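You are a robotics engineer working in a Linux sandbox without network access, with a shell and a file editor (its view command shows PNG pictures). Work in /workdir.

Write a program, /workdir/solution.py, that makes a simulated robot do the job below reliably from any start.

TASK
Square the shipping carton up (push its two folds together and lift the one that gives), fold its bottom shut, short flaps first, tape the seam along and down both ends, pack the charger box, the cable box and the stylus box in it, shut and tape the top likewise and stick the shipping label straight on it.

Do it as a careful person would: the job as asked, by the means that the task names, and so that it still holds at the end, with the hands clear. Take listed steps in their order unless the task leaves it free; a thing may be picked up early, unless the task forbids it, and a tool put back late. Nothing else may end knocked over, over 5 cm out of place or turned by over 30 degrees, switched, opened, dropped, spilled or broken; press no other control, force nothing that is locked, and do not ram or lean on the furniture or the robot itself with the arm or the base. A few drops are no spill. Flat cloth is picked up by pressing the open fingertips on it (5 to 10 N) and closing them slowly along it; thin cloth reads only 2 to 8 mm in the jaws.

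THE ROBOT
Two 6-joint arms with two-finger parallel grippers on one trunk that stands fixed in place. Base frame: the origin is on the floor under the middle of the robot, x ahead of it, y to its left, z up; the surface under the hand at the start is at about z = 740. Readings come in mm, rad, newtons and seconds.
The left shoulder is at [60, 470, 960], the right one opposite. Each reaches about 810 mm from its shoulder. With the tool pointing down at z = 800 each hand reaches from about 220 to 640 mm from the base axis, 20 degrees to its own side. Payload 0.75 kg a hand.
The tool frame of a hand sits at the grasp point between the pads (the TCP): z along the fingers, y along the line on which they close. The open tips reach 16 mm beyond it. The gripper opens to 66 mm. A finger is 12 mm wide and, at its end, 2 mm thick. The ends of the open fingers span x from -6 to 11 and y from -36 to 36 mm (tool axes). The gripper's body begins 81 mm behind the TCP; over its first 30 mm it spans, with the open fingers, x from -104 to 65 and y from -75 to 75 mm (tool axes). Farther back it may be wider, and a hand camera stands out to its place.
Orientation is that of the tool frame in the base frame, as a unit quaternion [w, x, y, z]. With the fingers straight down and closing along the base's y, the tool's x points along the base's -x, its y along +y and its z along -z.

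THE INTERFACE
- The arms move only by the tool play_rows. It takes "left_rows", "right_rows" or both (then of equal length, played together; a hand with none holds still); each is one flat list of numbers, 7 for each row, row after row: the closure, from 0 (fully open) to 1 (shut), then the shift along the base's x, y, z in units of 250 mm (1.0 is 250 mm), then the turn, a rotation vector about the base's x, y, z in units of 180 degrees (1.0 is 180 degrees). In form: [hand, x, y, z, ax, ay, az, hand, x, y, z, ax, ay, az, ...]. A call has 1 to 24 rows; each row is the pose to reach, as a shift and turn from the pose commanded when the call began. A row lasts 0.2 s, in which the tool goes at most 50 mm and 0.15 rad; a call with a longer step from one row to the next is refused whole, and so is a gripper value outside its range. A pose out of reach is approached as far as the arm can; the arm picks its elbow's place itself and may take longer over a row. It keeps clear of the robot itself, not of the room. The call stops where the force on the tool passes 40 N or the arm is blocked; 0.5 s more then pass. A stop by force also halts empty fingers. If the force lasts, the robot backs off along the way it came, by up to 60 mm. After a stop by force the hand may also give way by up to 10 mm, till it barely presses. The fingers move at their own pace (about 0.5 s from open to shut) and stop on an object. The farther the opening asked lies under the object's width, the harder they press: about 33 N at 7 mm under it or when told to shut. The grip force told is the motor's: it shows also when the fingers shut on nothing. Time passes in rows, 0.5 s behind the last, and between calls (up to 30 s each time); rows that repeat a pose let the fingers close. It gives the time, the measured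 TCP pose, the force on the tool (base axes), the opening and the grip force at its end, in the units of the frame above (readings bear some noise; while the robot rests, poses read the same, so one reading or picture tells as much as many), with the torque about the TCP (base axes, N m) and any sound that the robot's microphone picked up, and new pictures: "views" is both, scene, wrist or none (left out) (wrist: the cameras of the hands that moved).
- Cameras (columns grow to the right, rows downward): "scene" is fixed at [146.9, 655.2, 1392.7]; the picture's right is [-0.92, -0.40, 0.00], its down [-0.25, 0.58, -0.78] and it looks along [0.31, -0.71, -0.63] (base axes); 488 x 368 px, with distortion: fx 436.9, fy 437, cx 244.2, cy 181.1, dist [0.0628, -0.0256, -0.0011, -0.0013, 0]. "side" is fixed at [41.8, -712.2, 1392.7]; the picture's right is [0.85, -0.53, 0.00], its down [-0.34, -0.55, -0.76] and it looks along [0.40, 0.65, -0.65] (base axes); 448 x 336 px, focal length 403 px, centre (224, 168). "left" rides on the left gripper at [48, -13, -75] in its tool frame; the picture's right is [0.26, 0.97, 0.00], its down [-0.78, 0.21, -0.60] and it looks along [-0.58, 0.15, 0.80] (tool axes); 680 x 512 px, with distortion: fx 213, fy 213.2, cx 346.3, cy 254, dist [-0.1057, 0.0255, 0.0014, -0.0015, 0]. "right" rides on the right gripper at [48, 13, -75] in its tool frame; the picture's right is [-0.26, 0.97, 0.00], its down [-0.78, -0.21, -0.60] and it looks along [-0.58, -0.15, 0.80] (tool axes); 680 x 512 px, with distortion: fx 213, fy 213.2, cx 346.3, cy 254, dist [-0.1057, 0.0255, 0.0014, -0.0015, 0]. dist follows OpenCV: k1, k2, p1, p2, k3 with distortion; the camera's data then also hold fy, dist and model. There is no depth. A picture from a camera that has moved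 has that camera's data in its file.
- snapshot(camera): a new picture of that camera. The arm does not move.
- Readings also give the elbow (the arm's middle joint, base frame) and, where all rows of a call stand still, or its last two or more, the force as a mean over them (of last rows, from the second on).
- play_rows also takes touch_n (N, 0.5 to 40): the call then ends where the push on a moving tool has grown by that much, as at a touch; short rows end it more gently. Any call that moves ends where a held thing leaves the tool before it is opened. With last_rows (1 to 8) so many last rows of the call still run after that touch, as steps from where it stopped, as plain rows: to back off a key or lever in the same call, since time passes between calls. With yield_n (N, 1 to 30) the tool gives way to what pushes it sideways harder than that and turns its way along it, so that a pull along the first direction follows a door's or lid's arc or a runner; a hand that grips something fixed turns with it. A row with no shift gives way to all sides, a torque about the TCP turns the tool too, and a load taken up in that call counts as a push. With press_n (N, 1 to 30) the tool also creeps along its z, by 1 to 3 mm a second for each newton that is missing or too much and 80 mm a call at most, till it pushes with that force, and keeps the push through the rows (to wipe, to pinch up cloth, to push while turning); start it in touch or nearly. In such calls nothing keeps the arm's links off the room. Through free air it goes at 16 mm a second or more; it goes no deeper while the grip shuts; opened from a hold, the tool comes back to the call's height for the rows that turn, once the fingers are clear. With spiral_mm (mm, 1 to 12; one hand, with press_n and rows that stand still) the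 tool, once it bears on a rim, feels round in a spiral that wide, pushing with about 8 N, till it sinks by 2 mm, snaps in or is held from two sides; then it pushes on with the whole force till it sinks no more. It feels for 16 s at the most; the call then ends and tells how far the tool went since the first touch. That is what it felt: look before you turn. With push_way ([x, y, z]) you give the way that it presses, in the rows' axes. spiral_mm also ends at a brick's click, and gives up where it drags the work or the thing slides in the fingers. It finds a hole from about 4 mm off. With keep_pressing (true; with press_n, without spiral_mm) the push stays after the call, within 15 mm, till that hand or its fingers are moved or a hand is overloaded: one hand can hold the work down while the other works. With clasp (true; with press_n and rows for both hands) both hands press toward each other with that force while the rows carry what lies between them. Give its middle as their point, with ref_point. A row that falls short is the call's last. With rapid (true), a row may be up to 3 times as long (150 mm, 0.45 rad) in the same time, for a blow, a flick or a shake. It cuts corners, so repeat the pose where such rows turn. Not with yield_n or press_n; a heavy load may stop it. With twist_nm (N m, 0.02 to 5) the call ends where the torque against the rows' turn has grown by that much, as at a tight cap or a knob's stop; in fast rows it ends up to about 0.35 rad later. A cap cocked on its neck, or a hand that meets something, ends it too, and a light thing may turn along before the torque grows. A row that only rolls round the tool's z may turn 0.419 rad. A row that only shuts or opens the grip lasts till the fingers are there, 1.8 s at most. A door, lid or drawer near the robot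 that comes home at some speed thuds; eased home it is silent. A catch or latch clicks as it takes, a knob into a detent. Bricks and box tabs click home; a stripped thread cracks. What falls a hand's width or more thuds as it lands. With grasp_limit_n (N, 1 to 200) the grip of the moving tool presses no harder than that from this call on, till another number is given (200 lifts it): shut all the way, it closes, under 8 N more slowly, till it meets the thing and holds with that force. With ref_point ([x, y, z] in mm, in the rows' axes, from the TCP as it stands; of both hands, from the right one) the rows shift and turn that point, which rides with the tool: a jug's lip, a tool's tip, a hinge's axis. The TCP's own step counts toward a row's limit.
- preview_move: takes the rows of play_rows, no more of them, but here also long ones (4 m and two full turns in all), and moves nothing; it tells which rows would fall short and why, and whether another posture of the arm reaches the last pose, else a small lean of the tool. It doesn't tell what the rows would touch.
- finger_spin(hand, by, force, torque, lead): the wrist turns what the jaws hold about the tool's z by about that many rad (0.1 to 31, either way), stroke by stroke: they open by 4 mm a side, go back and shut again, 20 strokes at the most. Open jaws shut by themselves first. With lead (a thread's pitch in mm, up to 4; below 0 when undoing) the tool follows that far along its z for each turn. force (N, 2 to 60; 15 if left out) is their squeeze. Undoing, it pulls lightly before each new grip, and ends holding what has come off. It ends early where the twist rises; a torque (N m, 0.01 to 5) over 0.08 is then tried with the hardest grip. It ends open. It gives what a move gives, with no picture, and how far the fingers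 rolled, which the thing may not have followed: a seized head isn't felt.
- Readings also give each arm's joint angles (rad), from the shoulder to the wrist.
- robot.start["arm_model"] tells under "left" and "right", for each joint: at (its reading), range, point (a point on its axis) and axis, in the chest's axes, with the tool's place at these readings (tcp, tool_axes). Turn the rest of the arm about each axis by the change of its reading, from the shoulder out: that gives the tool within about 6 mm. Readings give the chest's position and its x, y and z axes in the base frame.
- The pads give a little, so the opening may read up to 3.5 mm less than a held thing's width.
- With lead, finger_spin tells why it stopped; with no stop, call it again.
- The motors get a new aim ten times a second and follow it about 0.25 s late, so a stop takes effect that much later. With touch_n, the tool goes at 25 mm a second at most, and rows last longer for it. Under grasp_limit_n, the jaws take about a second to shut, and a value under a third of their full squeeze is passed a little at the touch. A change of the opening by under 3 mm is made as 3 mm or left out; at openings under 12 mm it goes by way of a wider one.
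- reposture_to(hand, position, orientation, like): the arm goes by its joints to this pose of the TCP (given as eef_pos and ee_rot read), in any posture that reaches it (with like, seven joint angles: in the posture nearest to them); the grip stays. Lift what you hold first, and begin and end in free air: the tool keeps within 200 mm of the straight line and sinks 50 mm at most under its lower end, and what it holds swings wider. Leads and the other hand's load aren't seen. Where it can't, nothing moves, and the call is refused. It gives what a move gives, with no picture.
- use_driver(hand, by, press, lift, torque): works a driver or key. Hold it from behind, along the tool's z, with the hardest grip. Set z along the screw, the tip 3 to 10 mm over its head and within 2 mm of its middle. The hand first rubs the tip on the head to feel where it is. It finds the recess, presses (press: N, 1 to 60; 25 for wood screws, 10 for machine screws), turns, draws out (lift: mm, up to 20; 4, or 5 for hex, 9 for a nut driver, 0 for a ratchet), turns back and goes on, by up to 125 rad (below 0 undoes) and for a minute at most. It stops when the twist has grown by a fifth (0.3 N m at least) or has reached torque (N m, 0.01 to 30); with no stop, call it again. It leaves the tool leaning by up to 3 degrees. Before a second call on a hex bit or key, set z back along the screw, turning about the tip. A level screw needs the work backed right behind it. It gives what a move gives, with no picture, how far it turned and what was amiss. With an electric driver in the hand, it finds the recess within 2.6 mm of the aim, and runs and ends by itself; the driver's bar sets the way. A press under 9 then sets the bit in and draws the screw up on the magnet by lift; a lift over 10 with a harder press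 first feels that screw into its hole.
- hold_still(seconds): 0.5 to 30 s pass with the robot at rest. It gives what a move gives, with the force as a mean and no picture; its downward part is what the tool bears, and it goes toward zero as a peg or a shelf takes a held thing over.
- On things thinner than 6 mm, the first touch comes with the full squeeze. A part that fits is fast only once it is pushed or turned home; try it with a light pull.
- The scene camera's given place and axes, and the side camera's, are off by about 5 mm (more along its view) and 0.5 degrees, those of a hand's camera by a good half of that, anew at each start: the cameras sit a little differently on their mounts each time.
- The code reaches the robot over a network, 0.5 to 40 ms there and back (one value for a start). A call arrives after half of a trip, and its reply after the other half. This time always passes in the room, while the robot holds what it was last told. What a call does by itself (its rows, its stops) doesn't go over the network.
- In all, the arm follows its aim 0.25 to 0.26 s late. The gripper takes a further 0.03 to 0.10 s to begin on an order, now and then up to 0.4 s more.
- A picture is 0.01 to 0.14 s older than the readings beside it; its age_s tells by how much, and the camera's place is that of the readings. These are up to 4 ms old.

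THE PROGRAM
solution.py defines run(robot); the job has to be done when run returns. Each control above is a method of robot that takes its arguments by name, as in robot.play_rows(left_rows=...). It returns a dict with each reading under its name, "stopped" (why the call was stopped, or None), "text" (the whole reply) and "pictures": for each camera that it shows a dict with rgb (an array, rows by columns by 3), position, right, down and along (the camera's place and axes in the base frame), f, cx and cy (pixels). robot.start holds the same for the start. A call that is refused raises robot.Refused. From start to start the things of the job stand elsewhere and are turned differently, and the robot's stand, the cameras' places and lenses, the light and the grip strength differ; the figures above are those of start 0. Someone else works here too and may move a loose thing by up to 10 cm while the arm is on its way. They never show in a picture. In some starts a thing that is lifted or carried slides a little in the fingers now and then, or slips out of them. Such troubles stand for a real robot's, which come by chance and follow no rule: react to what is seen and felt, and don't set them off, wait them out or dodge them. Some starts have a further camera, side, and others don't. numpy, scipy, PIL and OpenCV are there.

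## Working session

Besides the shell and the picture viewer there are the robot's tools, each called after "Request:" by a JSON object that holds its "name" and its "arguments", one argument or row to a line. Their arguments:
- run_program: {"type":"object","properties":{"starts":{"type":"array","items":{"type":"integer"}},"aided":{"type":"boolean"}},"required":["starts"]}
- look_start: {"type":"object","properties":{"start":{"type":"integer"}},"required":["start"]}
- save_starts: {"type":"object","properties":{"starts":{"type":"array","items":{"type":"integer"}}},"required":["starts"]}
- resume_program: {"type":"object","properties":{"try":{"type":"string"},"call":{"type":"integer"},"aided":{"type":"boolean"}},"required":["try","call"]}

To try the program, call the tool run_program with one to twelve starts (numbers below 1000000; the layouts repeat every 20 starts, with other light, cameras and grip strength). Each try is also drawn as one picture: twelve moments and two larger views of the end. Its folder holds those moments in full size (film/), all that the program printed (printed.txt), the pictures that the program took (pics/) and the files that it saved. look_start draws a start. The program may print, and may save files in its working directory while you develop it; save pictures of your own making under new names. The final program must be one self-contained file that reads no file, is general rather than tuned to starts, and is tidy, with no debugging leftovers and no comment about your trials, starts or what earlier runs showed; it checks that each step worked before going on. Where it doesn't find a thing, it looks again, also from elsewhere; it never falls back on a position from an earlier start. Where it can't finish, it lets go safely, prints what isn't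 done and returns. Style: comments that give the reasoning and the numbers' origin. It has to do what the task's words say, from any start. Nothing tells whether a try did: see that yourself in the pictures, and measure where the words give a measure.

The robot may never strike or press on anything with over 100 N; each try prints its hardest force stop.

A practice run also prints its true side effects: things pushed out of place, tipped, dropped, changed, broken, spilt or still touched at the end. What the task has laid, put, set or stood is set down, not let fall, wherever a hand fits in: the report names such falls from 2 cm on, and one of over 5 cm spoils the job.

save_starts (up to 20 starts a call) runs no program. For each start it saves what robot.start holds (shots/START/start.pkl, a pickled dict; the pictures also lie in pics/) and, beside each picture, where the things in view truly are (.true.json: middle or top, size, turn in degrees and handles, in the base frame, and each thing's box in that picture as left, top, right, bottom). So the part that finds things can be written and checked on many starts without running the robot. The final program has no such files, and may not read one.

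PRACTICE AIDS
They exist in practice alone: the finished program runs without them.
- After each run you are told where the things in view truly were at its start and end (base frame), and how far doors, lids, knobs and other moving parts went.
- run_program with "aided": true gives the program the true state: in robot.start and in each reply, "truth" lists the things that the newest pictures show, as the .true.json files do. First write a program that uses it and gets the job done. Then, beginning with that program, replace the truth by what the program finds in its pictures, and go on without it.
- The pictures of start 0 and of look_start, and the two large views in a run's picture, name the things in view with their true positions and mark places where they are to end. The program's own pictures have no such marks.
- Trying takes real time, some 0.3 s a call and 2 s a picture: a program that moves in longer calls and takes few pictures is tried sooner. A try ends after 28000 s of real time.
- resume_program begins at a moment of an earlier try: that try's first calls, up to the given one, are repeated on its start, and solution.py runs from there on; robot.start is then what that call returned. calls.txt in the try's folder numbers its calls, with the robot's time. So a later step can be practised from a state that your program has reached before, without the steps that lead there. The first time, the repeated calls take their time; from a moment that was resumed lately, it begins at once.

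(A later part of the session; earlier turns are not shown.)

```bash
cd /workdir && ls && wc -l src/*.py && cat src/70_form.py
```

```text
cal1.pkl
cal1.py
cal2.py
dev.py
ed.py
exp
go
lay.py
layouts.pkl
ld.py
mk.sh
mk20
mock.py
mont.py
o
oo
pics
pv
runs
shots
solution.py
src
st14.pkl
start0
tr.py
v
   170 src/10_geom.py
   332 src/20_motion.py
   212 src/30_view.py
   135 src/40_calibrate.py
    77 src/45_carton.py
   197 src/50_see.py
    72 src/55_see_carton.py
    31 src/56_see_held.py
   137 src/58_sight.py
   146 src/60_boxes.py
   412 src/70_form.py
   220 src/80_tape.py
    74 src/85_label.py
   185 src/90_run.py
  2400 total


# --------------------------------------------------------- squaring the carton

def lying(flat, angle=90):
    """The carton where the flat one lay, its right wall raised by this angle: its front wall stays on the table."""
    a = np.radians(angle)
    return Carton(flat @ shift(0, WIDE / 2 * (1 - np.cos(a)), BOARD + WIDE / 2 * np.sin(a)) @ turn(EY, -90), angle - 90)


def pin_runs(flat):
    """The left hand's shut tips come down beside the left fold and slide into its notch."""
    return [[flat @ tipped(p, heading, dip, roll) for p in ((0, 195, 80), (0, 191, 0.5), (0, 185, 0.5))]
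            for heading in (-90, -70, -110) for dip in (45, 49) for roll in (90, -90)]


def scoop(flat, side, angle, inward=0.0, up=0.0):
    """The right hand's lower fingertip in the right fold's notch, the right wall raised by this angle."""
    a, radius = np.radians(angle), np.interp(angle, (70, 90), (150, 146))
    tip = (0, -36 - radius * np.cos(a) + inward, 3.7 + radius * np.sin(a) + up)
    return flat @ tipped(tip, 90, np.interp(angle, (0, 90, 135), (62, 39.5, 66.5)), 90 * side, (4, -33 * side, 16))


def scoop_runs(flat, start=2):
    return [[scoop(flat, side, start, -14, 70)] + [scoop(flat, side, angle) for angle in np.linspace(start, 134, 6)]
            for side in (1, -1)]


def flap_hold(carton, dip, aside, s, side=FAR):
    """The right hand's pinch on a long flap."""
    return (carton.flap(side) @ shift(0, 0, 58) @ turn(EZ, 90 * side) @ turn(EY, dip) @ turn(EX, aside)
            @ aim((0, 0, 0), -EZ, s * EX) @ pose(-vec(*CONTACT)))


def lift_runs(frame, site, skew=0.0, height=STANDING):
    """The right hand pinches the lying carton's upper flap and stands the carton up, its middle at this height."""
    steps = np.linspace(0, 1, 10)
    way = [blend(frame, moved(site, height * EZ), s) for s in steps]
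    for step, a in zip(way, steps * np.pi / 2):
        step[2, 3] = TABLE + height * np.sin(a) + (WIDE / 2 + 1) * np.cos(a)
    # The flap has play in the fingers, so the hand leads by 16 degrees to get the carton over its dead centre.
    runs = [[flap_hold(Carton(f, skew), lead, aside, side) for f, lead in zip(way + way[-1:], [16] * 10 + [0])]
            for aside in (-10, 0, 10, 30) for side in (1, -1)]
    return [[run[0] @ shift(0, 0, -45)] + run + [moved(run[-1], 35 * EZ)] for run in runs]


def zones(flat, site):
    """The parts of the table that the squaring and the later work need."""
    return [block(flat, (290, 400, 100)), block(flat, (190, 640, 100)), block(site, (270, 480, 100))]


def drag(job, goal):
    """Slide the flat carton to this place with the right hand's fingertips pressed on its middle."""
    rig, flat, right = job.rig, job.flat, job.rig.arms["right"]
    holds = [flat @ aim((0, -10, 12.5), turn(EX, lean)[:3, :3] @ -EZ, s * EX) @ shift(0, 0, -16) for lean in (0, 20) for s in (1, -1)]
    way = goal[:3, 3] - flat[:3, 3]
    rig.grip({"right": 66})
    hold = holds[rig.approach("right", [[moved(h, 60 * EZ), h, moved(h, way)] for h in holds], ("carton", "table"))]
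    # A reading of 16 N is some 10 N of true push.
    for depth in range(-4, 13, 2):
        rig.move({"right": moved(hold, -depth * EZ)}, 60)
        if right.force[2] > 16:
            break
    rig.move({"right": moved(right.goal, way)}, 60)
    rig.move({"right": moved(right.goal, (right.goal - right.tool)[:3, 3] * (1, 1, 0))})
    rig.move({"right": moved(right.tool, 70 * EZ)})
    job.lay_flat(moved(flat, way))


def swivel(job, goal):
    """Turn the flat carton to the goal's heading by a push on an edge, near a corner; False if there is no room for it.
    It turns about a point some 75 mm beyond its middle."""
    rig, flat = job.rig, job.flat
    angle = yaw_of(inv(flat) @ goal)
    mirror, pushes = vec(np.sign(angle), 1, 1), []
    for point, way, centre in (((-131, -150, 4), EX, 75 * EY), ((129, 150, 4), -EX, -75 * EY),
                               ((100, -186, 4), EY, -110 * EX), ((-100, 186, 4), -EY, 110 * EX)):
        point, way = point * mirror, way * mirror
        turned = [flat @ turn(EZ, a, centre * mirror) for a in np.linspace(0, angle, 4)]
        tips = [at(flat, point - 10 * way)] + [at(frame, point) for frame in turned] + [at(turned[-1], point - 6 * way)]
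        if lying_room(job, turned[-1]) > min(lying_room(job, flat) - 3, 0):
            pushes += [(gap(turned[-1], goal)[0], turned[-1], [tipped(tip, heading, dip, roll) for tip in
                                                               [tips[0] + 50 * EZ] + tips + [tips[-1] + 50 * EZ]])
                       for heading, dip in ((0, 88), (30, 70), (70, 70)) for roll in (0, 180)]
    rig.grip({"right": 0})
    for _, end, run in sorted(pushes, key=lambda push: push[0]):
        if rig.rate("right", run, ("carton", "table"))[2] > 5:
            rig.approach("right", [run], ("carton", "table"))
            rig.move({"right": run[1:]}, 60)
            job.lay_flat(end)
            return True
    return False


def open_up(job, start):
    """Push the folds together and lift the right one, from the angle at which the right wall stands. The creases
    spring back by about 45 degrees, so the wall is taken on to 134 degrees, which is as far as it goes."""
    rig, flat, (left, right) = job.rig, job.flat, job.rig.arms.values()

    def pin(inward, up=-6):
        return flat @ shift(0, -inward, up) @ inv(flat) @ touching

    def tip():
        return at(inv(flat) @ right.tool, (4, -33 * side, 16))

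    def apart():
        return np.linalg.norm((at(inv(flat) @ left.tool, (4, 0, 16)) - tip())[1:])

    def squeeze(angle, inward, up=0, until=0):
        """Lead the right hand inward till the folds are that near or it reads 22 N, some 17 of them true.
        The push bends its wrist, which lowers the tip by a fifth of the overlap."""
        for inward in range(inward, 46, 5):
            rig.move({"right": scoop(flat, side, angle, inward, up + inward / 5)}, 40, blocked=True)
            if apart() < until or -right.force @ flat[:3, 1] > 22:
                break
        return inward

    def gives(up):
        """The fold's edge is 7 mm high, and only a push near its hinge starts the walls apart. The tip comes to it from
        below, since a touch from above tips the carton. Gives the overlap that has taken the wall to 23 degrees, or None."""
        rig.move({"right": [scoop(flat, side, 2, -16, z) for z in (12, -4, up)]}, 50)
        rig.settle("right"); print('   ready', tip()); st()
        rig.move({"left": pin(1), "right": scoop(flat, side, 2, -2, up)}, 40)
        rig.move({"left": pin(4), "right": scoop(flat, side, 2, 6, up)}, 40, blocked=True)
        inward = squeeze(2, 12, up)
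        before = apart(); print('   pushed', tip(), 'up %.1f apart %.1f inward %d' % (up, before, inward)); st()
        if before > 360:
            rig.move({"right": [scoop(flat, side, angle, inward - less, 2) for angle, less in ((5, 0), (10, 1), (16, 4), (23, 7))]}, 40)
            # At 23 degrees the folds are 7 mm nearer; a carton that only rose as a plank keeps its length.
            inward = squeeze(23, inward - 7, until=before - 4.5); print('   lifted', tip(), 'apart %.1f inward %d' % (apart(), inward)); st('23')
            if 3.5 < before - apart() < 14:
                return inward
        rig.move({"left": [pin(1), pin(-6)], "right": [scoop(flat, side, 8, 4), scoop(flat, side, 6, -16)]}, 40)
        return None

    job.carton, job.doubts = lying(flat, start), [lying(flat, angle) for angle in (2, 15, 30, 45, 60, 80)]
    rig.grip({"left": 0, "right": 66}, grasp_limit_n=FIRM)
    runs = pin_runs(flat)
    above, beside, touching = runs[rig.approach("left", runs, ("carton", "flaps", "table"), -3)]
    rig.move({"left": [beside, pin(-6)]})
    side = (1, -1)[rig.approach("right", scoop_runs(flat, start), ("carton", "flaps", "table", "arm"), -3)]
    if start > 12:
        rig.move({"left": pin(3), "right": scoop(flat, side, start, -10)})
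        rig.settle("right")
        overlap = 12
        rig.move({"right": scoop(flat, side, start, overlap)}, 40)
    elif not (overlap := next(filter(None, map(gives, (-0.5, -2.5, 1.5))), None)):
        raise Failed("the fold does not give")
    rig.move({"left": [pin(3)] * 7, "right": [scoop(flat, side, *step) for step in
                                              np.linspace((max(start + 5, 30), overlap), (92, 7), 7)]}, 50); st('90')
    # The left hand is in the wall's way now. Pressed down, the carton has friction enough to do without it.
    rig.move({"right": scoop(flat, side, 93, 7, -8)}, 40); st('down')
    rig.move({"left": [pin(-15, 3), pin(-30, 20)]}); st('free')
    job.set_carton(lying(flat))
    park(rig, "left")
    rig.move({"right": [scoop(flat, side, angle, 5, up) for angle, up in ((100, -8), (110, -6), (120, -3), (128, 0), (134, 0))]},
             50, rest=20); st("134")
    rig.move({"right": [scoop(flat, side, angle, 5) for angle in range(130, 79, -10)] + [scoop(flat, side, 75, -50, 30)]}, 70)
    job.set_carton(lying(flat, 82))


def stand_up(job):
    rig = job.rig
    for _ in range(3):
        if job.carton.stands:
            return
        height = TOP if job.carton.turned else STANDING
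        park(rig, "left")
        runs = lift_runs(job.carton.frame, job.site, job.carton.skew, height)
        rig.grip({"right": 24})
        run = runs[rig.approach("right", runs, ("carton", "flaps"))]
        rig.move({"right": run[1]})
        rig.settle("right")
        rig.grip({"right": 0})
        job.expect(job.carton.moved_to(moved(job.site, height * EZ)))
        rig.move({"right": run[2:-1]})
        rig.grip({"right": 24})
        rig.move({"right": run[-1]})
        sight_carton(job)
    raise Failed("the carton does not stand")


def true_up(job):
    """The right hand draws the carton to the site by its far flap, and the left one pushes the near wall till the
    corners are right: friction in the creases keeps the walls wherever they are put, some 12 degrees about square."""
    rig, carton = job.rig, job.carton
    far = Carton(moved(job.site, (carton.frame[2, 3] - TABLE) * EZ)).wall(FAR)

    def placed(skew):
        return carton.moved_to(far @ inv(Carton(np.eye(4), skew).wall(FAR)), skew)

    # A carton whose far flap is out of reach is first fetched by its near one.
    for side in (FAR, NEAR):
        runs = [[hold @ shift(0, 0, -50), hold, flap_hold(placed(carton.skew), 0, aside, s, side)]
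                for aside in (10, 30, 45) for s in (1, -1) for hold in [flap_hold(carton, 0, aside, s, side)]]
        if rig.best("right", runs, ("carton", "flaps"))[2] > 0:
            break
    rig.grip({"left": 0, "right": 40})
    _, hold, there = runs[rig.approach("right", runs, ("carton", "flaps"))]
    rig.move({"right": hold})
    rig.grip({"right": 0})
    rig.move({"right": there}, 60)
    rig.settle("right")
    job.set_carton(placed(carton.skew))
    if carton.skew < -2 and side == FAR:
        runs = [[tipped(at(placed(skew).wall(LEFT), (BOARD / 2 + 2, 52, 20)), yaw_of(job.site) - 80, dip, roll, (2, 0, 14))
                 for skew in (carton.skew - 14, 1)] for dip in (25, 35, 45) for roll in (0, 90, -90, 180)]
        clear, square_ = runs[rig.approach("left", runs, ("carton", "flaps"))]
        rig.move({"left": [square_, square_, clear]}, 50)
    rig.grip({"right": 16})
    rig.move({"right": there @ shift(0, 0, -50)})
    job.set_carton(placed(0))


# ------------------------------------------------------------------ the flaps

def push_short_flaps(job):
    """The open tube shears away between slippery fingertips. So each hand pushes with the end of a pad, which grips,
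    while its other finger passes over the flap; and both push at once, since a crease is stronger than the table's friction."""
    rig, carton, runs = job.rig, job.carton, {}
    rig.grip({"left": 32, "right": 32})
    job.set_carton(carton, (LEFT, RIGHT))
    for hand, side, dips in (("left", LEFT, (40, 45)), ("right", RIGHT, (60, 70))):
        first = min(carton.flaps[UPPER_FLAPS, side], 0) - 13
        tips = [at(carton.flap(side, angle=a), (BOARD / 2, 0, 58)) for a in np.linspace(first, 98, 14)]
        options = [[tipped(tip, yaw_of(carton.wall(side)) + 180, dip, 90 * s, (2, -16 * s, 16)) for tip in [tips[0] + 45 * EZ] + tips]
                   for dip in dips for s in (1, -1)]
        runs[hand] = options[rig.approach(hand, options, ("carton", "flaps", "worked flaps"), -8)]
    rig.move({hand: run[1:] for hand, run in runs.items()}, 60)
    rig.insist(*HANDS); cs(carton,'pushed',job.carton.turned)
    rig.robot.hold_still(seconds=2)
    rig.move({hand: run[:5:-1] + [moved(run[5], 70 * EZ)] for hand, run in runs.items()})
    carton.flaps[UPPER_FLAPS, [LEFT, RIGHT]] = 52
    job.set_carton(carton)


def pushers(carton, side, angle):
    """Runs in which the fingertips follow a long flap to this angle, on the face that they push. They come down clear of
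    its edge, and for a push inward they may stop at the wall first."""
    now, inward = carton.flaps[UPPER_FLAPS, side], angle > 0
    headings, dips = {NEAR: ((-55, -45), (35, 45)) if inward else ((-95, -88), (45, 52)),
                      FAR: ((100, 115, 135), (45, 55, 65)) if inward else ((0,), (70, 80, 88))}[side]
    rolls = (0, 90, -90, 180) if side == NEAR or inward else (0, 180)
    # They push toward the left end, where the left hand reaches and its body clears the short flap.
    face = vec(BOARD / 2 + 2, 45, 55) if inward else vec(-BOARD / 2 - 2, 68, 60)
    face[1] *= 1 if side == FAR else -1
    tips = [at(carton.flap(side, angle=a), face) for a in np.linspace(min(now, 0) - 15 if inward else now + 14, angle, 14)]
    clear = tips[0] + carton.wall(side)[:3, 0] * inward * max(10, 10 - 0.8 * now)
    wall = at(carton.flap(side, angle=0), (BOARD / 2 + 6, face[1], -15)) if inward else clear
    return [[tipped(tip, yaw_of(carton.frame) + carton.skew + heading, dip, roll, (2, 0, 14))
             for tip in [clear + 45 * EZ, clear, wall] + tips] for heading, dip, roll in itertools.product(headings, dips, rolls)]


def push_long_flaps(job, angle, rest, dwell):
    """Fold the long flaps to this angle; they come to rest at about rest degrees. Outward they go at once, and inward
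    one by one, while the other hand braces the opposite wall. False if one jams on a short flap."""
    rig, carton, runs, (left, right) = job.rig, job.carton, {}, job.rig.arms.values()
    rig.grip({"left": 0, "right": 46 * (angle < 0)})
    job.set_carton(carton, (NEAR, FAR))
    for hand, side in zip(HANDS, (NEAR, FAR)):
        options = pushers(carton, side, angle)
        runs[hand] = options[rig.approach(hand, options, ("carton", "worked flaps") + ("flaps", "arm") * (angle > 0), -8)]
    for hands in (("right",), ("left",)) if angle > 0 else (HANDS,):
        rig.move({hand: [run[1], run[3 if hand in hands else 2]] for hand, run in runs.items()}, 70)
        rig.move({hand: runs[hand][4:11] for hand in hands}, 70)
        # By now the tip has gone 36 mm beyond the wall; a free flap holds the two hands back by some 15 mm in all.
        jams = angle > 0 and (left.goal - left.tool + right.tool - right.goal)[:3, 3] @ carton.frame[:3, 0] > 26
        print('   lag %.0f'%((left.goal - left.tool + right.tool - right.goal)[:3, 3] @ carton.frame[:3, 0])); cs(carton,'half',job.carton.turned)
        if not jams:
            rig.move({hand: runs[hand][11:] for hand in hands}, 70)
            if angle > 0:
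                rig.insist(*hands)
            cs(carton,'pushed',job.carton.turned)
            rig.robot.hold_still(seconds=dwell)
        rig.move({hand: runs[hand][9 if jams else -1:2:-1] for hand in hands}, 100)
        if jams:
            break
        carton.flaps[UPPER_FLAPS, [NEAR if hand == "left" else FAR for hand in hands]] = rest
    rig.move({hand: run[1::-1] for hand, run in runs.items()})
    job.set_carton(carton)
    return not jams


def crease(job, side, opening):
    """Pinch a short flap against its wall from above. Card keeps some 60 % of a fold, and a short flap that
    stands up jams the long ones, so it has to go to about 150 degrees once."""
    rig, carton = job.rig, job.carton
    park(rig, "left")
    start = carton.flaps[UPPER_FLAPS, side] - 15
    # The inner fingertip follows the flap's arc, so that it need not slide; the outer one clears the wall.
    tips = [at(inv(carton.wall(side)) @ carton.flap(side, angle=a), (BOARD / 2, 0, 50))
            for a in np.linspace(min(start, 60), 140, 8)]
    runs = [[carton.wall(side) @ pose(p) @ turn(EY, -lean) @ aim((0, 0, 0), -EZ, s * EX) @ shift(-2, s * 32, -15)
             for p in [tips[0] + 50 * EZ] + tips] for lean in (0, 10) for s in (1, -1)]
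    rig.grip({"right": 62})
    run = runs[rig.approach("right", runs, ("carton", "flaps"))]
    rig.move({"right": run[1:]}, 80); cs(carton,'down',job.carton.turned)
    rig.grip({"right": opening}); cs(carton,'pinched',job.carton.turned)
    rig.robot.hold_still(seconds=12)
    rig.grip({"right": 62})
    rig.move({"right": run[:3:-1] + [moved(run[4], 70 * EZ)]}, 80)
    carton.flaps[UPPER_FLAPS, side] = 90
    job.set_carton(carton)


def astray(job):
    """Is the carton skew, or too far from the site for the hands?"""
    off = inv(job.site) @ job.carton.frame
    return job.carton.skew < -3.5 or np.hypot(*off[:2, 3]) > 20 or abs(yaw_of(off)) > 6


def fold_shut(job):
    """Short flaps first, then the long ones, which stay half shut. Over the boxes the short ones have less room to swing."""
    opening, in_way = dict.fromkeys((LEFT, RIGHT), 25 if job.carton.turned else 21), set()
    for _ in range(16):
        flaps = job.carton.flaps[UPPER_FLAPS]
        side = min((LEFT, RIGHT), key=lambda k: flaps[k] - 30 * (k in in_way))
        if min(flaps[NEAR], flaps[FAR]) > 40 and flaps[side] > 70:
            return
        if astray(job):
            true_up(job)
        elif flaps[side] >= 85 and not in_way:
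            if not push_long_flaps(job, 90, 50, dwell=4):
                in_way = {LEFT, RIGHT}
        elif max(flaps[NEAR], flaps[FAR]) > 5:
            push_long_flaps(job, -35, -8, dwell=1)
        elif flaps[side] < 35:
            push_short_flaps(job)
        else:
            crease(job, side, opening[side])
            opening[side] = max(opening[side] - 6, 13)
            in_way.discard(side)
        sight_carton(job)
    raise Failed("the flaps are not folded in")


def splay(job):
    """Bend the long flaps outward, since the hand's body is as wide as the carton."""
    for angle in (-54, -58, -62, -66, -70, -70):
        if job.carton.flaps[UPPER_FLAPS, [NEAR, FAR]].max() < -17:
            return
        if astray(job):
            true_up(job)
        else:
            push_long_flaps(job, angle, 0.58 * (angle + 11), dwell=2)
        sight_carton(job)
    raise Failed("the long flaps do not stay open")


# ------------------------------------------------------------ turning it over

def pin_down(job, point, headings=(-25, -45, -65)):
    """The left hand's shut tips press on this point of the carton's frame, so that the table's friction holds it.
    The wrist is the softer the flatter the hand lies; these overlaps make about 15 N."""
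    rig, point = job.rig, at(job.carton.frame, point)
    runs = [[tipped(point + z * EZ, heading, dip, roll) for z in (50, -overlap)]
            for heading in headings for dip, overlap in ((35, 30), (45, 24), (55, 17)) for roll in (0, 90)]
    rig.grip({"left": 0})
    rig.move({"left": runs[rig.approach("left", runs, ("carton", "flaps"), -5)][1]}, 60)


def lift_off(job):
    job.rig.move({"left": moved(job.rig.arms["left"].goal, 90 * EZ)})


def let_go(job):
    lift_off(job)
    park(job.rig, "left")


def tipping_runs(carton, end):
    """The right hand pinches the near lower flap by its right end and lays the carton on its far wall."""
    way = [blend(carton.frame, end, s) for s in np.linspace(0, 1, 10)]
    for step, a in zip(way, np.linspace(0, np.pi / 2, 10)):
        step[2, 3] = TABLE + STANDING * np.cos(a) + (WIDE / 2 + BOARD) * np.sin(a)
    runs = [[step @ tipped((-(WIDE + BOARD) / 2, 17 - LONG / 2, 32 - STANDING), 90, dip, 0, CONTACT) for step in way]
            for dip in (30, 35, 40)]
    return [[run[0] @ shift(0, 0, -45)] + run + [run[-1] @ shift(0, 0, -45)] for run in runs]


def lay_down(job):
    """Only the fingers' pads hold card; their tips slide on it. So the carton is turned by a flap, in two quarter
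    turns. The inner finger has to push the short flap aside, and the left hand holds the carton while it goes in and out."""
    rig = job.rig
    pin_down(job, (-58, 75, TOP))
    sight_carton(job, ["right"])
    # Turned a little to the right, the lying carton offers its flap where the wrist clears the shoulder.
    end = moved(job.site, vec(55, 0, WIDE / 2 + BOARD)) @ turn(EZ, -15) @ turn(EY, 90)
    runs = tipping_runs(job.carton, end)
    rig.grip({"right": 24})
    run = runs[rig.approach("right", runs, ("carton", "flaps"))]
    rig.move({"right": run[1]}, 40)
    rig.insist("right"); cs(job.carton,'in')
    rig.grip({"right": 0}); cs(job.carton,'pinched')
    let_go(job)
    carton = Carton(end @ turn(EY, 180), -job.carton.skew)
    carton.flaps[LOWER_FLAPS] = 90
    job.expect(carton)
    rig.move({"right": run[2:-1]}, 70); st('tip')
    pin_down(job, (WIDE / 2 + BOARD, 85, 0)); st('pinned')
    rig.grip({"right": 14}); st('open')
    rig.move({"right": run[-1]}, 60); st('out')
    let_go(job)


def turn_over(job):
    for _ in range(3):
        if job.carton.turned:
            return stand_up(job)
        lay_down(job)
        sight_carton(job)
    raise Failed("the carton does not tip over")
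```

```bash
cd /workdir && ./oo runs/089_start5 | tail -120
```

```text
#294 pinched l e[-2  1 -2] F[ 6 -3  2] r e[0 2 1] F[-9 -9  2] C [ 394 -213  866] [ 0  0 10] skew -3 [[-1, 158, -1, 91], [1, 0, 1, 0]] mf1
#303 sight_carton [ 393. -216.  866.] y9 err [-2 -6  0  0  0 -1] skew -3 (-3) [ 0 97  0 90] ([-1 96 -1 91])
   lag 25
#311 half l e[-16  -5   2] F[-8 -1  4] r e[ 9 -3  6] F[23  5  3] C [ 373 -219  873] [ 0 -5  3] skew 2 [[12, 96, 4, 91], [1, 0, 2, 0]] mf1
#313 pushed l e[-40 -13  -1] F[-18   2   3] r e[27 -8 26] F[34  2 13] C [ 347 -224  865] [ 0 -1  5] skew 2 [[24, 96, 5, 91], [-2, 0, 18, 0]] mf1
   lag 22
#317 half l e[-15  -8   9] F[-11  16   3] r e[ 6  2 18] F[11  1 20] C [ 395 -215  866] [0 0 3] skew 1 [[23, 96, 14, 91], [9, 0, 5, 0]] mf1
#319 pushed l e[ 1 -3 23] F[  3 -13   2] r e[ 6  2 18] F[ 6  0 20] C [ 396 -213  866] [0 0 3] skew 0 [[23, 96, 88, 91], [9, 0, 5, 0]] mf1
#328 sight_carton [ 382. -220.  866.] y2 err [-2 -6  0  0  0 -1] skew -0 (-0) [13 98 50 90] ([11 96 50 91])
#341 sight_carton [ 390. -212.  866.] y9 err [-2 -6  0  0  0 -1] skew -2 (-2) [13 97 50 91] ([11 96 50 91])
   lag 16
#349 half l e[-10  -4  -4] F[-6 -4  4] r e[ 7 -3  7] F[20  5  3] C [ 378 -214  870] [ 0 -3  9] skew -3 [[23, 96, 50, 91], [1, 0, 9, 0]] mf1
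#351 pushed l e[-7 -3 -5] F[-2 -2  2] r e[ 6 -1 10] F[ 8  2 14] C [ 379 -215  866] [0 0 8] skew -2 [[90, 96, 50, 91], [4, 0, 11, 0]] mf1
   lag -0
#355 half l e[0 0 2] F[-2  2  2] r e[ 0  0 -1] F[4 1 4] C [ 385 -215  866] [0 0 7] skew -3 [[51, 96, 50, 91], [2, 0, 6, 0]] mf1
#357 pushed l e[ 1 -2 12] F[ 1 -3  8] r e[-1  0 -1] F[2 0 4] C [ 387 -215  866] [0 0 6] skew -2 [[51, 96, 90, 91], [2, 0, 6, 0]] mf1
#366 sight_carton [ 384. -221.  866.] y5 err [-2 -6  0  0  0 -1] skew -2 (-3) [53 97 53 90] ([51 96 53 91])
   cpu 11 t 694 saved at 366
== 4 taping the bottom
#370 sight_gun err -14 -9 0.2
#390 sight_gun err -8 -9 -0.4
#407 sight_carton [ 384. -221.  866.] y5 err [-1 -6  0  0  0 -1] skew -2 (-3) [53 94 53 92] ([51 96 53 91])
#412 (0, 45, 25) roller [-2. -1. 38.] phi 24 lean -2 play -0 e [ 3.  1. -6.] C [ 386. -215.] 6 
#421 (0, -4, 25) roller [ 3. 13. 12.] phi 28 lean -0 play 0 e [ 0.  2. 13.] C [ 386. -215.] 6 rip
#422 (-109, -4, 10) roller [  5. -85.  11.] phi 15 lean 0 play 3 e [-1.  3. 13.] C [ 384. -215.] 6 rip, rip
#424 (-115, -4, 10) roller [   8. -102.   11.] phi 12 lean 1 play 3 e [ 0.  3. 15.] C [ 384. -215.] 6 rip
#426 (-139, 4, 78) roller [  -0. -141.  -10.] phi 75 lean -0 play -0 e [ 0.  2. -2.] C [ 384. -215.] 6 
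#431 (-113, -1, 78) roller [  17. -126.  -22.] phi 73 lean 4 play -5 e [ 0. -3. -2.] C [ 384. -215.] 6 rip
#432 (-113, -47, 78) roller [  14. -125.  -65.] phi 73 lean 3 play -5 e [ 1. -2.  1.] C [ 384. -215.] 6 rip
#433 (-243, -45, 40) roller [   8. -258.  -57.] phi 35 lean 1 play -5 e [ 1.  1. -5.] C [ 384. -215.] 6 snap
#434 (-223, 60, 20) roller [  11. -240.   53.] phi 16 lean 1 play -5 e [ 3. -1. -5.] C [ 384. -215.] 6 
#446 sight_carton [ 382. -220.  866.] y5 err [-1 -5  0  0  0 -1] skew -2 (-3) [89 94 93 92] ([90 96 90 92])
#448 (153, 35, 0) roller [  8. 148.  29.] phi -2 lean 1 play -3 e [-1.  2. -7.] C [ 384. -215.] 6 
#464 (119, -38, 0, 3) roller [ -2. 126. -47.] phi -0 lean -1 play 0 e [-3.  5. -8.] C [ 385. -215.] 6 
#466 (119, -38, 0, 5) roller [ -4. 127. -43.] phi -1 lean -1 play 2 e [-4.  6. -4.] C [ 385. -216.] 6 
#468 (119, -38, 0, 7) roller [ -3. 125. -44.] phi -1 lean -0 play 6 e [-3.  7. -5.] C [ 385. -216.] 6 rip
#470 (119, -38, 0, 9) roller [ -8. 126. -41.] phi -4 lean -1 play 7 e [-5. 10. -3.] C [ 379. -221.] 4 
#472 (119, -20, 0, 10) roller [ -7. 126. -22.] phi -4 lean -1 play 9 e [-7. 10. -3.] C [ 378. -222.] 3 rip
#474 (119, -2, 0, 11) roller [ -1. 127.  -7.] phi -4 lean -0 play 11 e [-6. 13. -5.] C [ 378. -222.] 3 
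#476 (117, 27, 0, 2) roller [32. 79. 32.] phi -13 lean 6 play -1 e [ 1.  4. -7.] C [ 377. -223.] 3 rip
#478 (101, -4, 0, 2) roller [  1. 107.  11.] phi -1 lean -1 play -1 e [ 1. -2. 15.] C [ 377. -223.] 3 
#486 sight_carton [ 377. -229.  866.] y2 err [-1 -6  0  0  0 -1] skew -2 (-3) [90 90 90 90] ([90 96 90 91])
#488 (-109, -4, 10) roller [  4. -97.  11.] phi 12 lean 0 play -0 e [-1.  2. 14.] C [ 377. -223.] 3 rip, rip
#490 (-115, -4, 10) roller [   5. -102.   11.] phi 12 lean 1 play 1 e [-1.  2. 15.] C [ 377. -223.] 3 
#499 (-139, 4, 78) roller [ -23. -165.   -4.] phi 76 lean 8 play -1 e [-0.  2. -2.] C [ 365. -196.] 13 
#506 (-112, -1, 78) roller [ -11. -138.   -2.] phi 78 lean 10 play -0 e [ 1.  2. -2.] C [ 365. -196.] 13 
#507 (-112, -47, 78) roller [ -12. -138.  -49.] phi 77 lean 10 play -1 e [-0.  4. -0.] C [ 365. -196.] 13 
#508 (-243, -45, 40) roller [ -37. -268.  -50.] phi 39 lean 6 play -1 e [-1.  1. -5.] C [ 365. -196.] 13 
#509 (-283, -45, 40) roller [ -44. -306.  -49.] phi 39 lean 6 play -1 e [-0.  2. -4.] C [ 365. -196.] 13 
#510 (-323, -45, 40) roller [ -51. -345.  -48.] phi 40 lean 6 play -1 e [-0.  1. -4.] C [ 365. -196.] 13 
#511 (-223, 60, 20) roller [ -32. -250.   57.] phi 20 lean 3 play -1 e [ 2. -2. -4.] C [ 365. -196.] 13 
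#520 sight_gun err -11 -9 -1.1
#532 sight_carton [ 364. -201.  866.] y12 err [-1 -5  0  0  0 -1] skew -2 (-3) [90 90 90 90] ([90 96 90 91])
   gaps []
   cpu 36 t 952 saved at 532
== 5 turning it over
Trouble with turning it over: the carton is not found.
#546 TROUBLE Failed('the carton is not found') work_at:2386 turn_over:1919 lay_down:1895 g:2537 sight_carton:1324
#546  l[ 285 -138  934] e[-1 -4 26] F[ 0 -1 16] w0 r[ 355 -487 1179] e[1 0 5] F[-8  7 -8] w50 C [ 283 -211  865] y-77 t89 wall 87,87 b:96,91,90,90 t:0,0,11,0?
#565 sight_carton [ 362. -201.  866.] y12 err [-2 -5  0  0  0 -1] skew -3 (-3) [90 90 90 90] ([90 96 90 91])
Trouble with turning it over: the carton is not found.
#581 TROUBLE Failed('the carton is not found') work_at:2386 turn_over:1919 lay_down:1895 g:2537 sight_carton:1324
#581  l[ 284 -139  934] e[ 1 -5 25] F[-1  0 16] w0 r[ 355 -487 1179] e[ 2 -1  5] F[-8  6 -9] w64 C [ 281 -211  865] y-77 t89 wall 87,87 b:96,91,90,90 t:0,0,12,0?
#600 sight_carton [ 361. -201.  866.] y12 err [-2 -5  0  0  0 -1] skew -3 (-3) [90 90 90 90] ([90 96 90 91])
#613 sight_carton [ 351. -206.  866.] y12 err [-2 -6  1  0  1 -1] skew -2 (-3) [90 90 90 90] ([90 96 90 91])
#618 in l e[ 1 -5 24] F[ 1 -2 15] r e[ 0 -3 -1] F[ 6 -8  0] C [ 348 -180  865] [ 0 -1 11] skew -3 [[90, 96, 90, 91], [0, 0, 15, 3]] mf1
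#619 pinched l e[ 1 -5 24] F[-1 -1 16] r e[-2  0 -1] F[2 0 2] C [ 348 -179  865] [ 0 -1 11] skew -3 [[90, 96, 90, 91], [0, 0, 15, 1]] mf0
#623 tip l[ 309  365 1110] e[-2 -1 -4] F[ 6 -3  1] w0 r[ 345 -306  896] e[-1 -1  1] F[-11   0   6] w0 C [ 310 -183  866] y-71 t90 wall 87,87 b:96,91,90,90 t:0,1,6,0?
#626 pinned l[ 441 -130  933] e[  2 -11  53] F[ 0 -2 21] w0 r[ 346 -306  896] e[ 0 -1  1] F[-6  0  4] w0 C [ 310 -184  866] y-71 t90 wall 87,87 b:96,91,90,90 t:0,1,6,0?
#627 open l[ 441 -130  933] e[  2 -11  53] F[-1 -3 22] w0 r[ 346 -306  897] e[ 0 -1  1] F[1 0 2] w14 C [ 311 -183  866] y-71 t90 wall 87,87 b:96,91,90,90 t:0,1,6,0?
#628 out l[ 441 -131  932] e[  2 -11  53] F[-1 -2 22] w0 r[ 371 -343  897] e[-1 -1  2] F[-12   2   4] w14 C [ 311 -183  866] y-71 t90 wall 87,87 b:96,91,90,90 t:0,1,6,0?
#642 sight_carton [ 383. -167.  866.] y18 err [-1 -6  0  0  0 -1] skew -3 (-3) [90 90 90 90] ([90 96 90 91])
#656 sight_carton [ 385. -172.  866.] y18 err [-1 -7  0  0  0 -1] skew -2 (-3) [90 90 90 90] ([90 96 90 91])
#661 in l e[ 0 -1 19] F[-3  7 14] r e[  8 -11   0] F[ 14 -14 -10] C [ 384 -142  866] [ 0  0 21] skew -3 [[90, 96, 90, 91], [0, 0, 7, 3]] mf1
#662 pinched l e[ 0 -1 18] F[-2  7 14] r e[1 0 1] F[ 8  0 -7] C [ 383 -141  866] [ 0  0 21] skew -3 [[90, 96, 90, 91], [0, 0, 7, 1]] mf1
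#666 tip l[ 310  368 1111] e[-1  2 -3] F[ 6 -2  3] w0 r[ 347 -307  896] e[ 1 -1  0] F[-10   1   4] w0 C [ 308 -166  866] y-69 t90 wall 87,87 b:95,91,90,90 t:0,1,7,0?
#671 pinned l[ 442 -130  933] e[  3 -10  53] F[-1  2 22] w0 r[ 348 -307  896] e[ 3 -1  1] F[-5  1  3] w0 C [ 308 -166  866] y-69 t90 wall 87,87 b:95,91,90,90 t:0,1,7,0?
#672 open l[ 442 -130  933] e[  3 -10  53] F[-2  3 23] w0 r[ 349 -308  896] e[ 3 -2  1] F[0 0 2] w14 C [ 308 -166  866] y-69 t90 wall 87,87 b:95,91,90,90 t:0,1,7,0?
#673 out l[ 442 -130  933] e[  3 -11  53] F[ 0  3 23] w0 r[ 369 -345  897] e[1 0 2] F[-10   2   5] w14 C [ 308 -166  866] y-69 t90 wall 87,87 b:95,91,90,90 t:0,1,7,0?
#687 sight_carton [ 380. -147.  866.] y20 err [-1 -5  0  0  0 -1] skew -3 (-3) [90 90 90 90] ([90 96 90 91])
#702 sight_carton [ 381. -153.  866.] y19 err [-2 -7  1  0  0 -1] skew -1 (-3) [90 90 90 90] ([90 96 90 91])
#708 in l e[ 0 -1 19] F[-3  6 16] r e[  9 -12  -1] F[ 15 -15 -10] C [ 379 -122  866] [ 0  0 22] skew -3 [[90, 96, 90, 91], [0, 0, 8, 3]] mf1
#709 pinched l e[ 0 -2 18] F[-3  5 16] r e[ 0 -1  0] F[10  1 -8] C [ 379 -121  866] [ 0  0 22] skew -3 [[90, 96, 90, 91], [0, 0, 8, 1]] mf1
#713 tip l[ 309  367 1109] e[-2  1 -5] F[ 6 -3  2] w0 r[ 346 -307  896] e[ 1 -1  1] F[-10   1   5] w0 C [ 304 -145  866] y-69 t90 wall 87,87 b:95,91,90,90 t:0?,1,7,0?
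#719 pinned l[ 442 -128  933] e[ 3 -9 53] F[ 1 -5 21] w0 r[ 348 -307  896] e[ 2 -2  1] F[-3  0  2] w0 C [ 304 -145  866] y-69 t90 wall 87,87 b:95,91,90,90 t:0,1,7,0?
#720 open l[ 442 -128  933] e[ 3 -9 53] F[ 0 -3 22] w0 r[ 348 -307  896] e[ 2 -2  1] F[-3  0  2] w14 C [ 304 -145  866] y-69 t90 wall 87,87 b:95,91,90,90 t:0,1,7,0?
#721 out l[ 442 -129  933] e[ 2 -9 53] F[ 0 -1 22] w0 r[ 366 -346  895] e[-2 -1  0] F[-10   2   4] w14 C [ 304 -145  866] y-69 t90 wall 87,87 b:95,91,90,90 t:0,1,7,0?
#735 sight_carton [ 376. -126.  866.] y20 err [-1 -6  0  0  0 -1] skew -3 (-3) [90 90 90 90] ([90 96 90 91])
Trouble with turning it over: the carton does not tip over.
#735 TROUBLE Failed('the carton does not tip over') work_at:2386 turn_over:1921
#735  l[ 407   77 1098] e[ 2  1 -4] F[  9 -10   2] w0 r[ 405 -495 1099] e[-1  0 -3] F[-11   7  -6] w14 C [ 304 -145  866] y-69 t90 wall 87,87 b:95,91,90,90 t:0,1?,7?,0
#752 sight_carton [ 376. -126.  866.] y20 err [-1 -5  0  0  0 -1] skew -2 (-3) [90 90 90 90] ([90 96 90 91])
#765 sight_carton [ 377. -132.  866.] y20 err [-1 -7  1  0  0 -1] skew -2 (-3) [90 90 90 90] ([90 96 90 91])
#771 in l e[ 2 -1 19] F[-3  6 18] r e[ 11 -14  -2] F[ 16 -16 -10] C [ 376 -106  866] [ 0  0 22] skew -2 [[90, 96, 90, 91], [0, 0, 8, 3]] mf1
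#772 pinched l e[ 2 -1 18] F[-2  5 17] r e[ 1  0 -1] F[  8   0 -10] C [ 375 -103  866] [ 0  0 22] skew -2 [[90, 96, 90, 91], [0, 0, 8, 1]] mf1
#776 tip l[ 311  369 1110] e[ 0  2 -4] F[ 6 -3  2] w0 r[ 344 -306  896] e[-1 -1  1] F[-10   1   6] w0 C [ 301 -129  866] y-68 t90 wall 87,87 b:95,91,90,90 t:0?,1,7,0?
#781 pinned l[ 442 -128  933] e[ 3 -8 53] F[ 1 -4 21] w0 r[ 346 -307  896] e[ 0 -1  0] F[-5  0  3] w0 C [ 302 -129  866] y-68 t90 wall 87,87 b:95,91,90,90 t:0,1,7,0?
#782 open l[ 442 -128  933] e[ 3 -9 53] F[ 0 -2 21] w0 r[ 346 -307  896] e[ 1 -1  0] F[-9  0  4] w14 C [ 302 -129  866] y-68 t90 wall 87,87 b:95,91,90,90 t:0,1,7,0?
#783 out l[ 442 -128  933] e[ 2 -9 53] F[ 0 -2 22] w0 r[ 365 -345  896] e[-3  0  1] F[-10   2   5] w14 C [ 302 -129  866] y-68 t90 wall 87,87 b:95,91,90,90 t:0,1,7,0?
#797 sight_carton [ 374. -108.  866.] y21 err [ 0 -5  0  0  0 -1] skew -3 (-2) [90 90 90 90] ([90 96 90 91])
#811 sight_carton [ 374. -114.  866.] y20 err [-1 -6  1  0  0 -1] skew -2 (-2) [90 90 90 90] ([90 96 90 91])
#816 in l e[ 0 -3 18] F[-3  7 18] r e[ 11 -12  -3] F[ 16 -15 -10] C [371 -85 866] [ 0  0 23] skew -2 [[90, 96, 90, 91], [0, 0, 9, 3]] mf1
#817 pinched l e[ 0 -3 18] F[-4  6 16] r e[ 1  1 -1] F[  7   1 -10] C [370 -83 866] [ 0  0 23] skew -2 [[90, 96, 90, 91], [0, 0, 9, 1]] mf1
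#821 tip l[ 310  366 1112] e[-1  0 -2] F[ 6 -2  1] w0 r[ 345 -305  895] e[0 1 0] F[-11   1   5] w0 C [ 296 -110  866] y-68 t90 wall 87,87 b:95,91,90,90 t:0?,1,7,0?
#824 pinned l[ 442 -129  933] e[ 2 -9 53] F[-3  7 22] w0 r[ 347 -306  895] e[1 0 0] F[-7  0  3] w0 C [ 296 -110  866] y-68 t90 wall 87,87 b:95,91,90,90 t:0,1,7,0?
#825 open l[ 442 -129  933] e[  2 -10  53] F[-3  7 23] w0 r[ 347 -306  895] e[1 0 0] F[-9  1  4] w14 C [ 296 -110  866] y-68 t90 wall 87,87 b:95,91,90,90 t:0,1,7,0?
#826 out l[ 442 -129  933] e[  2 -10  53] F[-2  6 22] w0 r[ 368 -344  895] e[0 1 0] F[-11   2   4] w14 C [ 296 -110  866] y-68 t90 wall 87,87 b:95,91,90,90 t:0,1,7,0?
#840 sight_carton [369. -88. 866.] y21 err [ 0 -5  0  0  0 -1] skew -3 (-2) [90 90 90 90] ([90 96 90 91])
#853 sight_carton [370. -94. 866.] y21 err [-1 -6  1  0  0 -1] skew -2 (-2) [90 90 90 90] ([90 96 90 91])
#858 in l e[ 0 -3 18] F[-4  7 19] r e[ 13 -17  -2] F[ 17 -18 -10] C [366 -67 866] [ 0  0 24] skew -2 [[90, 96, 90, 91], [0, 0, 8, 3]] mf1
#859 pinched l e[ 0 -3 18] F[-4  7 16] r e[ 1 -2  0] F[ 9  2 -9] C [365 -65 866] [ 0  0 24] skew -2 [[90, 96, 90, 91], [0, 0, 8, 1]] mf1
#863 tip l[ 310  367 1113] e[-1  1 -1] F[ 5 -2  2] w0 r[ 346 -307  896] e[ 0 -1  1] F[-11   2   5] w0 C [293 -92 866] y-66 t90 wall 87,87 b:95,91,90,90 t:0?,1,7,0?
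#869 pinned l[ 441 -129  933] e[ 1 -9 53] F[-4  6 22] w0 r[ 348 -307  896] e[ 2 -1  1] F[-4  0  4] w0 C [293 -92 866] y-66 t90 wall 87,87 b:95,91,90,90 t:0,1,7,0?
#870 open l[ 441 -129  933] e[ 1 -9 53] F[-2  4 23] w0 r[ 348 -307  896] e[ 2 -2  1] F[-6  1  4] w14 C [293 -92 866] y-66 t90 wall 87,87 b:95,91,90,90 t:0,1,7,0?
#871 out l[ 441 -129  933] e[ 1 -9 53] F[-3  4 22] w0 r[ 368 -345  897] e[ 0 -1  2] F[-10   2   5] w14 C [293 -92 866] y-66 t90 wall 87,87 b:95,91,90,90 t:0,1,7,0?
#885 sight_carton [365. -69. 866.] y23 err [ 1 -5  0  0  0 -1] skew -3 (-2) [90 90 90 90] ([90 96 90 91])
Trouble with turning it over: the carton does not tip over.
#885 TROUBLE Failed('the carton does not tip over') work_at:2386 turn_over:1921
#885  l[ 405   75 1099] e[ 0  0 -2] F[ 10 -10   3] w0 r[ 405 -498 1100] e[-1 -2 -1] F[-9  6 -5] w14 C [293 -92 866] y-66 t90 wall 87,87 b:95,91,90,90 t:0,1?,7,0?
   cpu 180 t 1574 GAVE UP at turning it over
```

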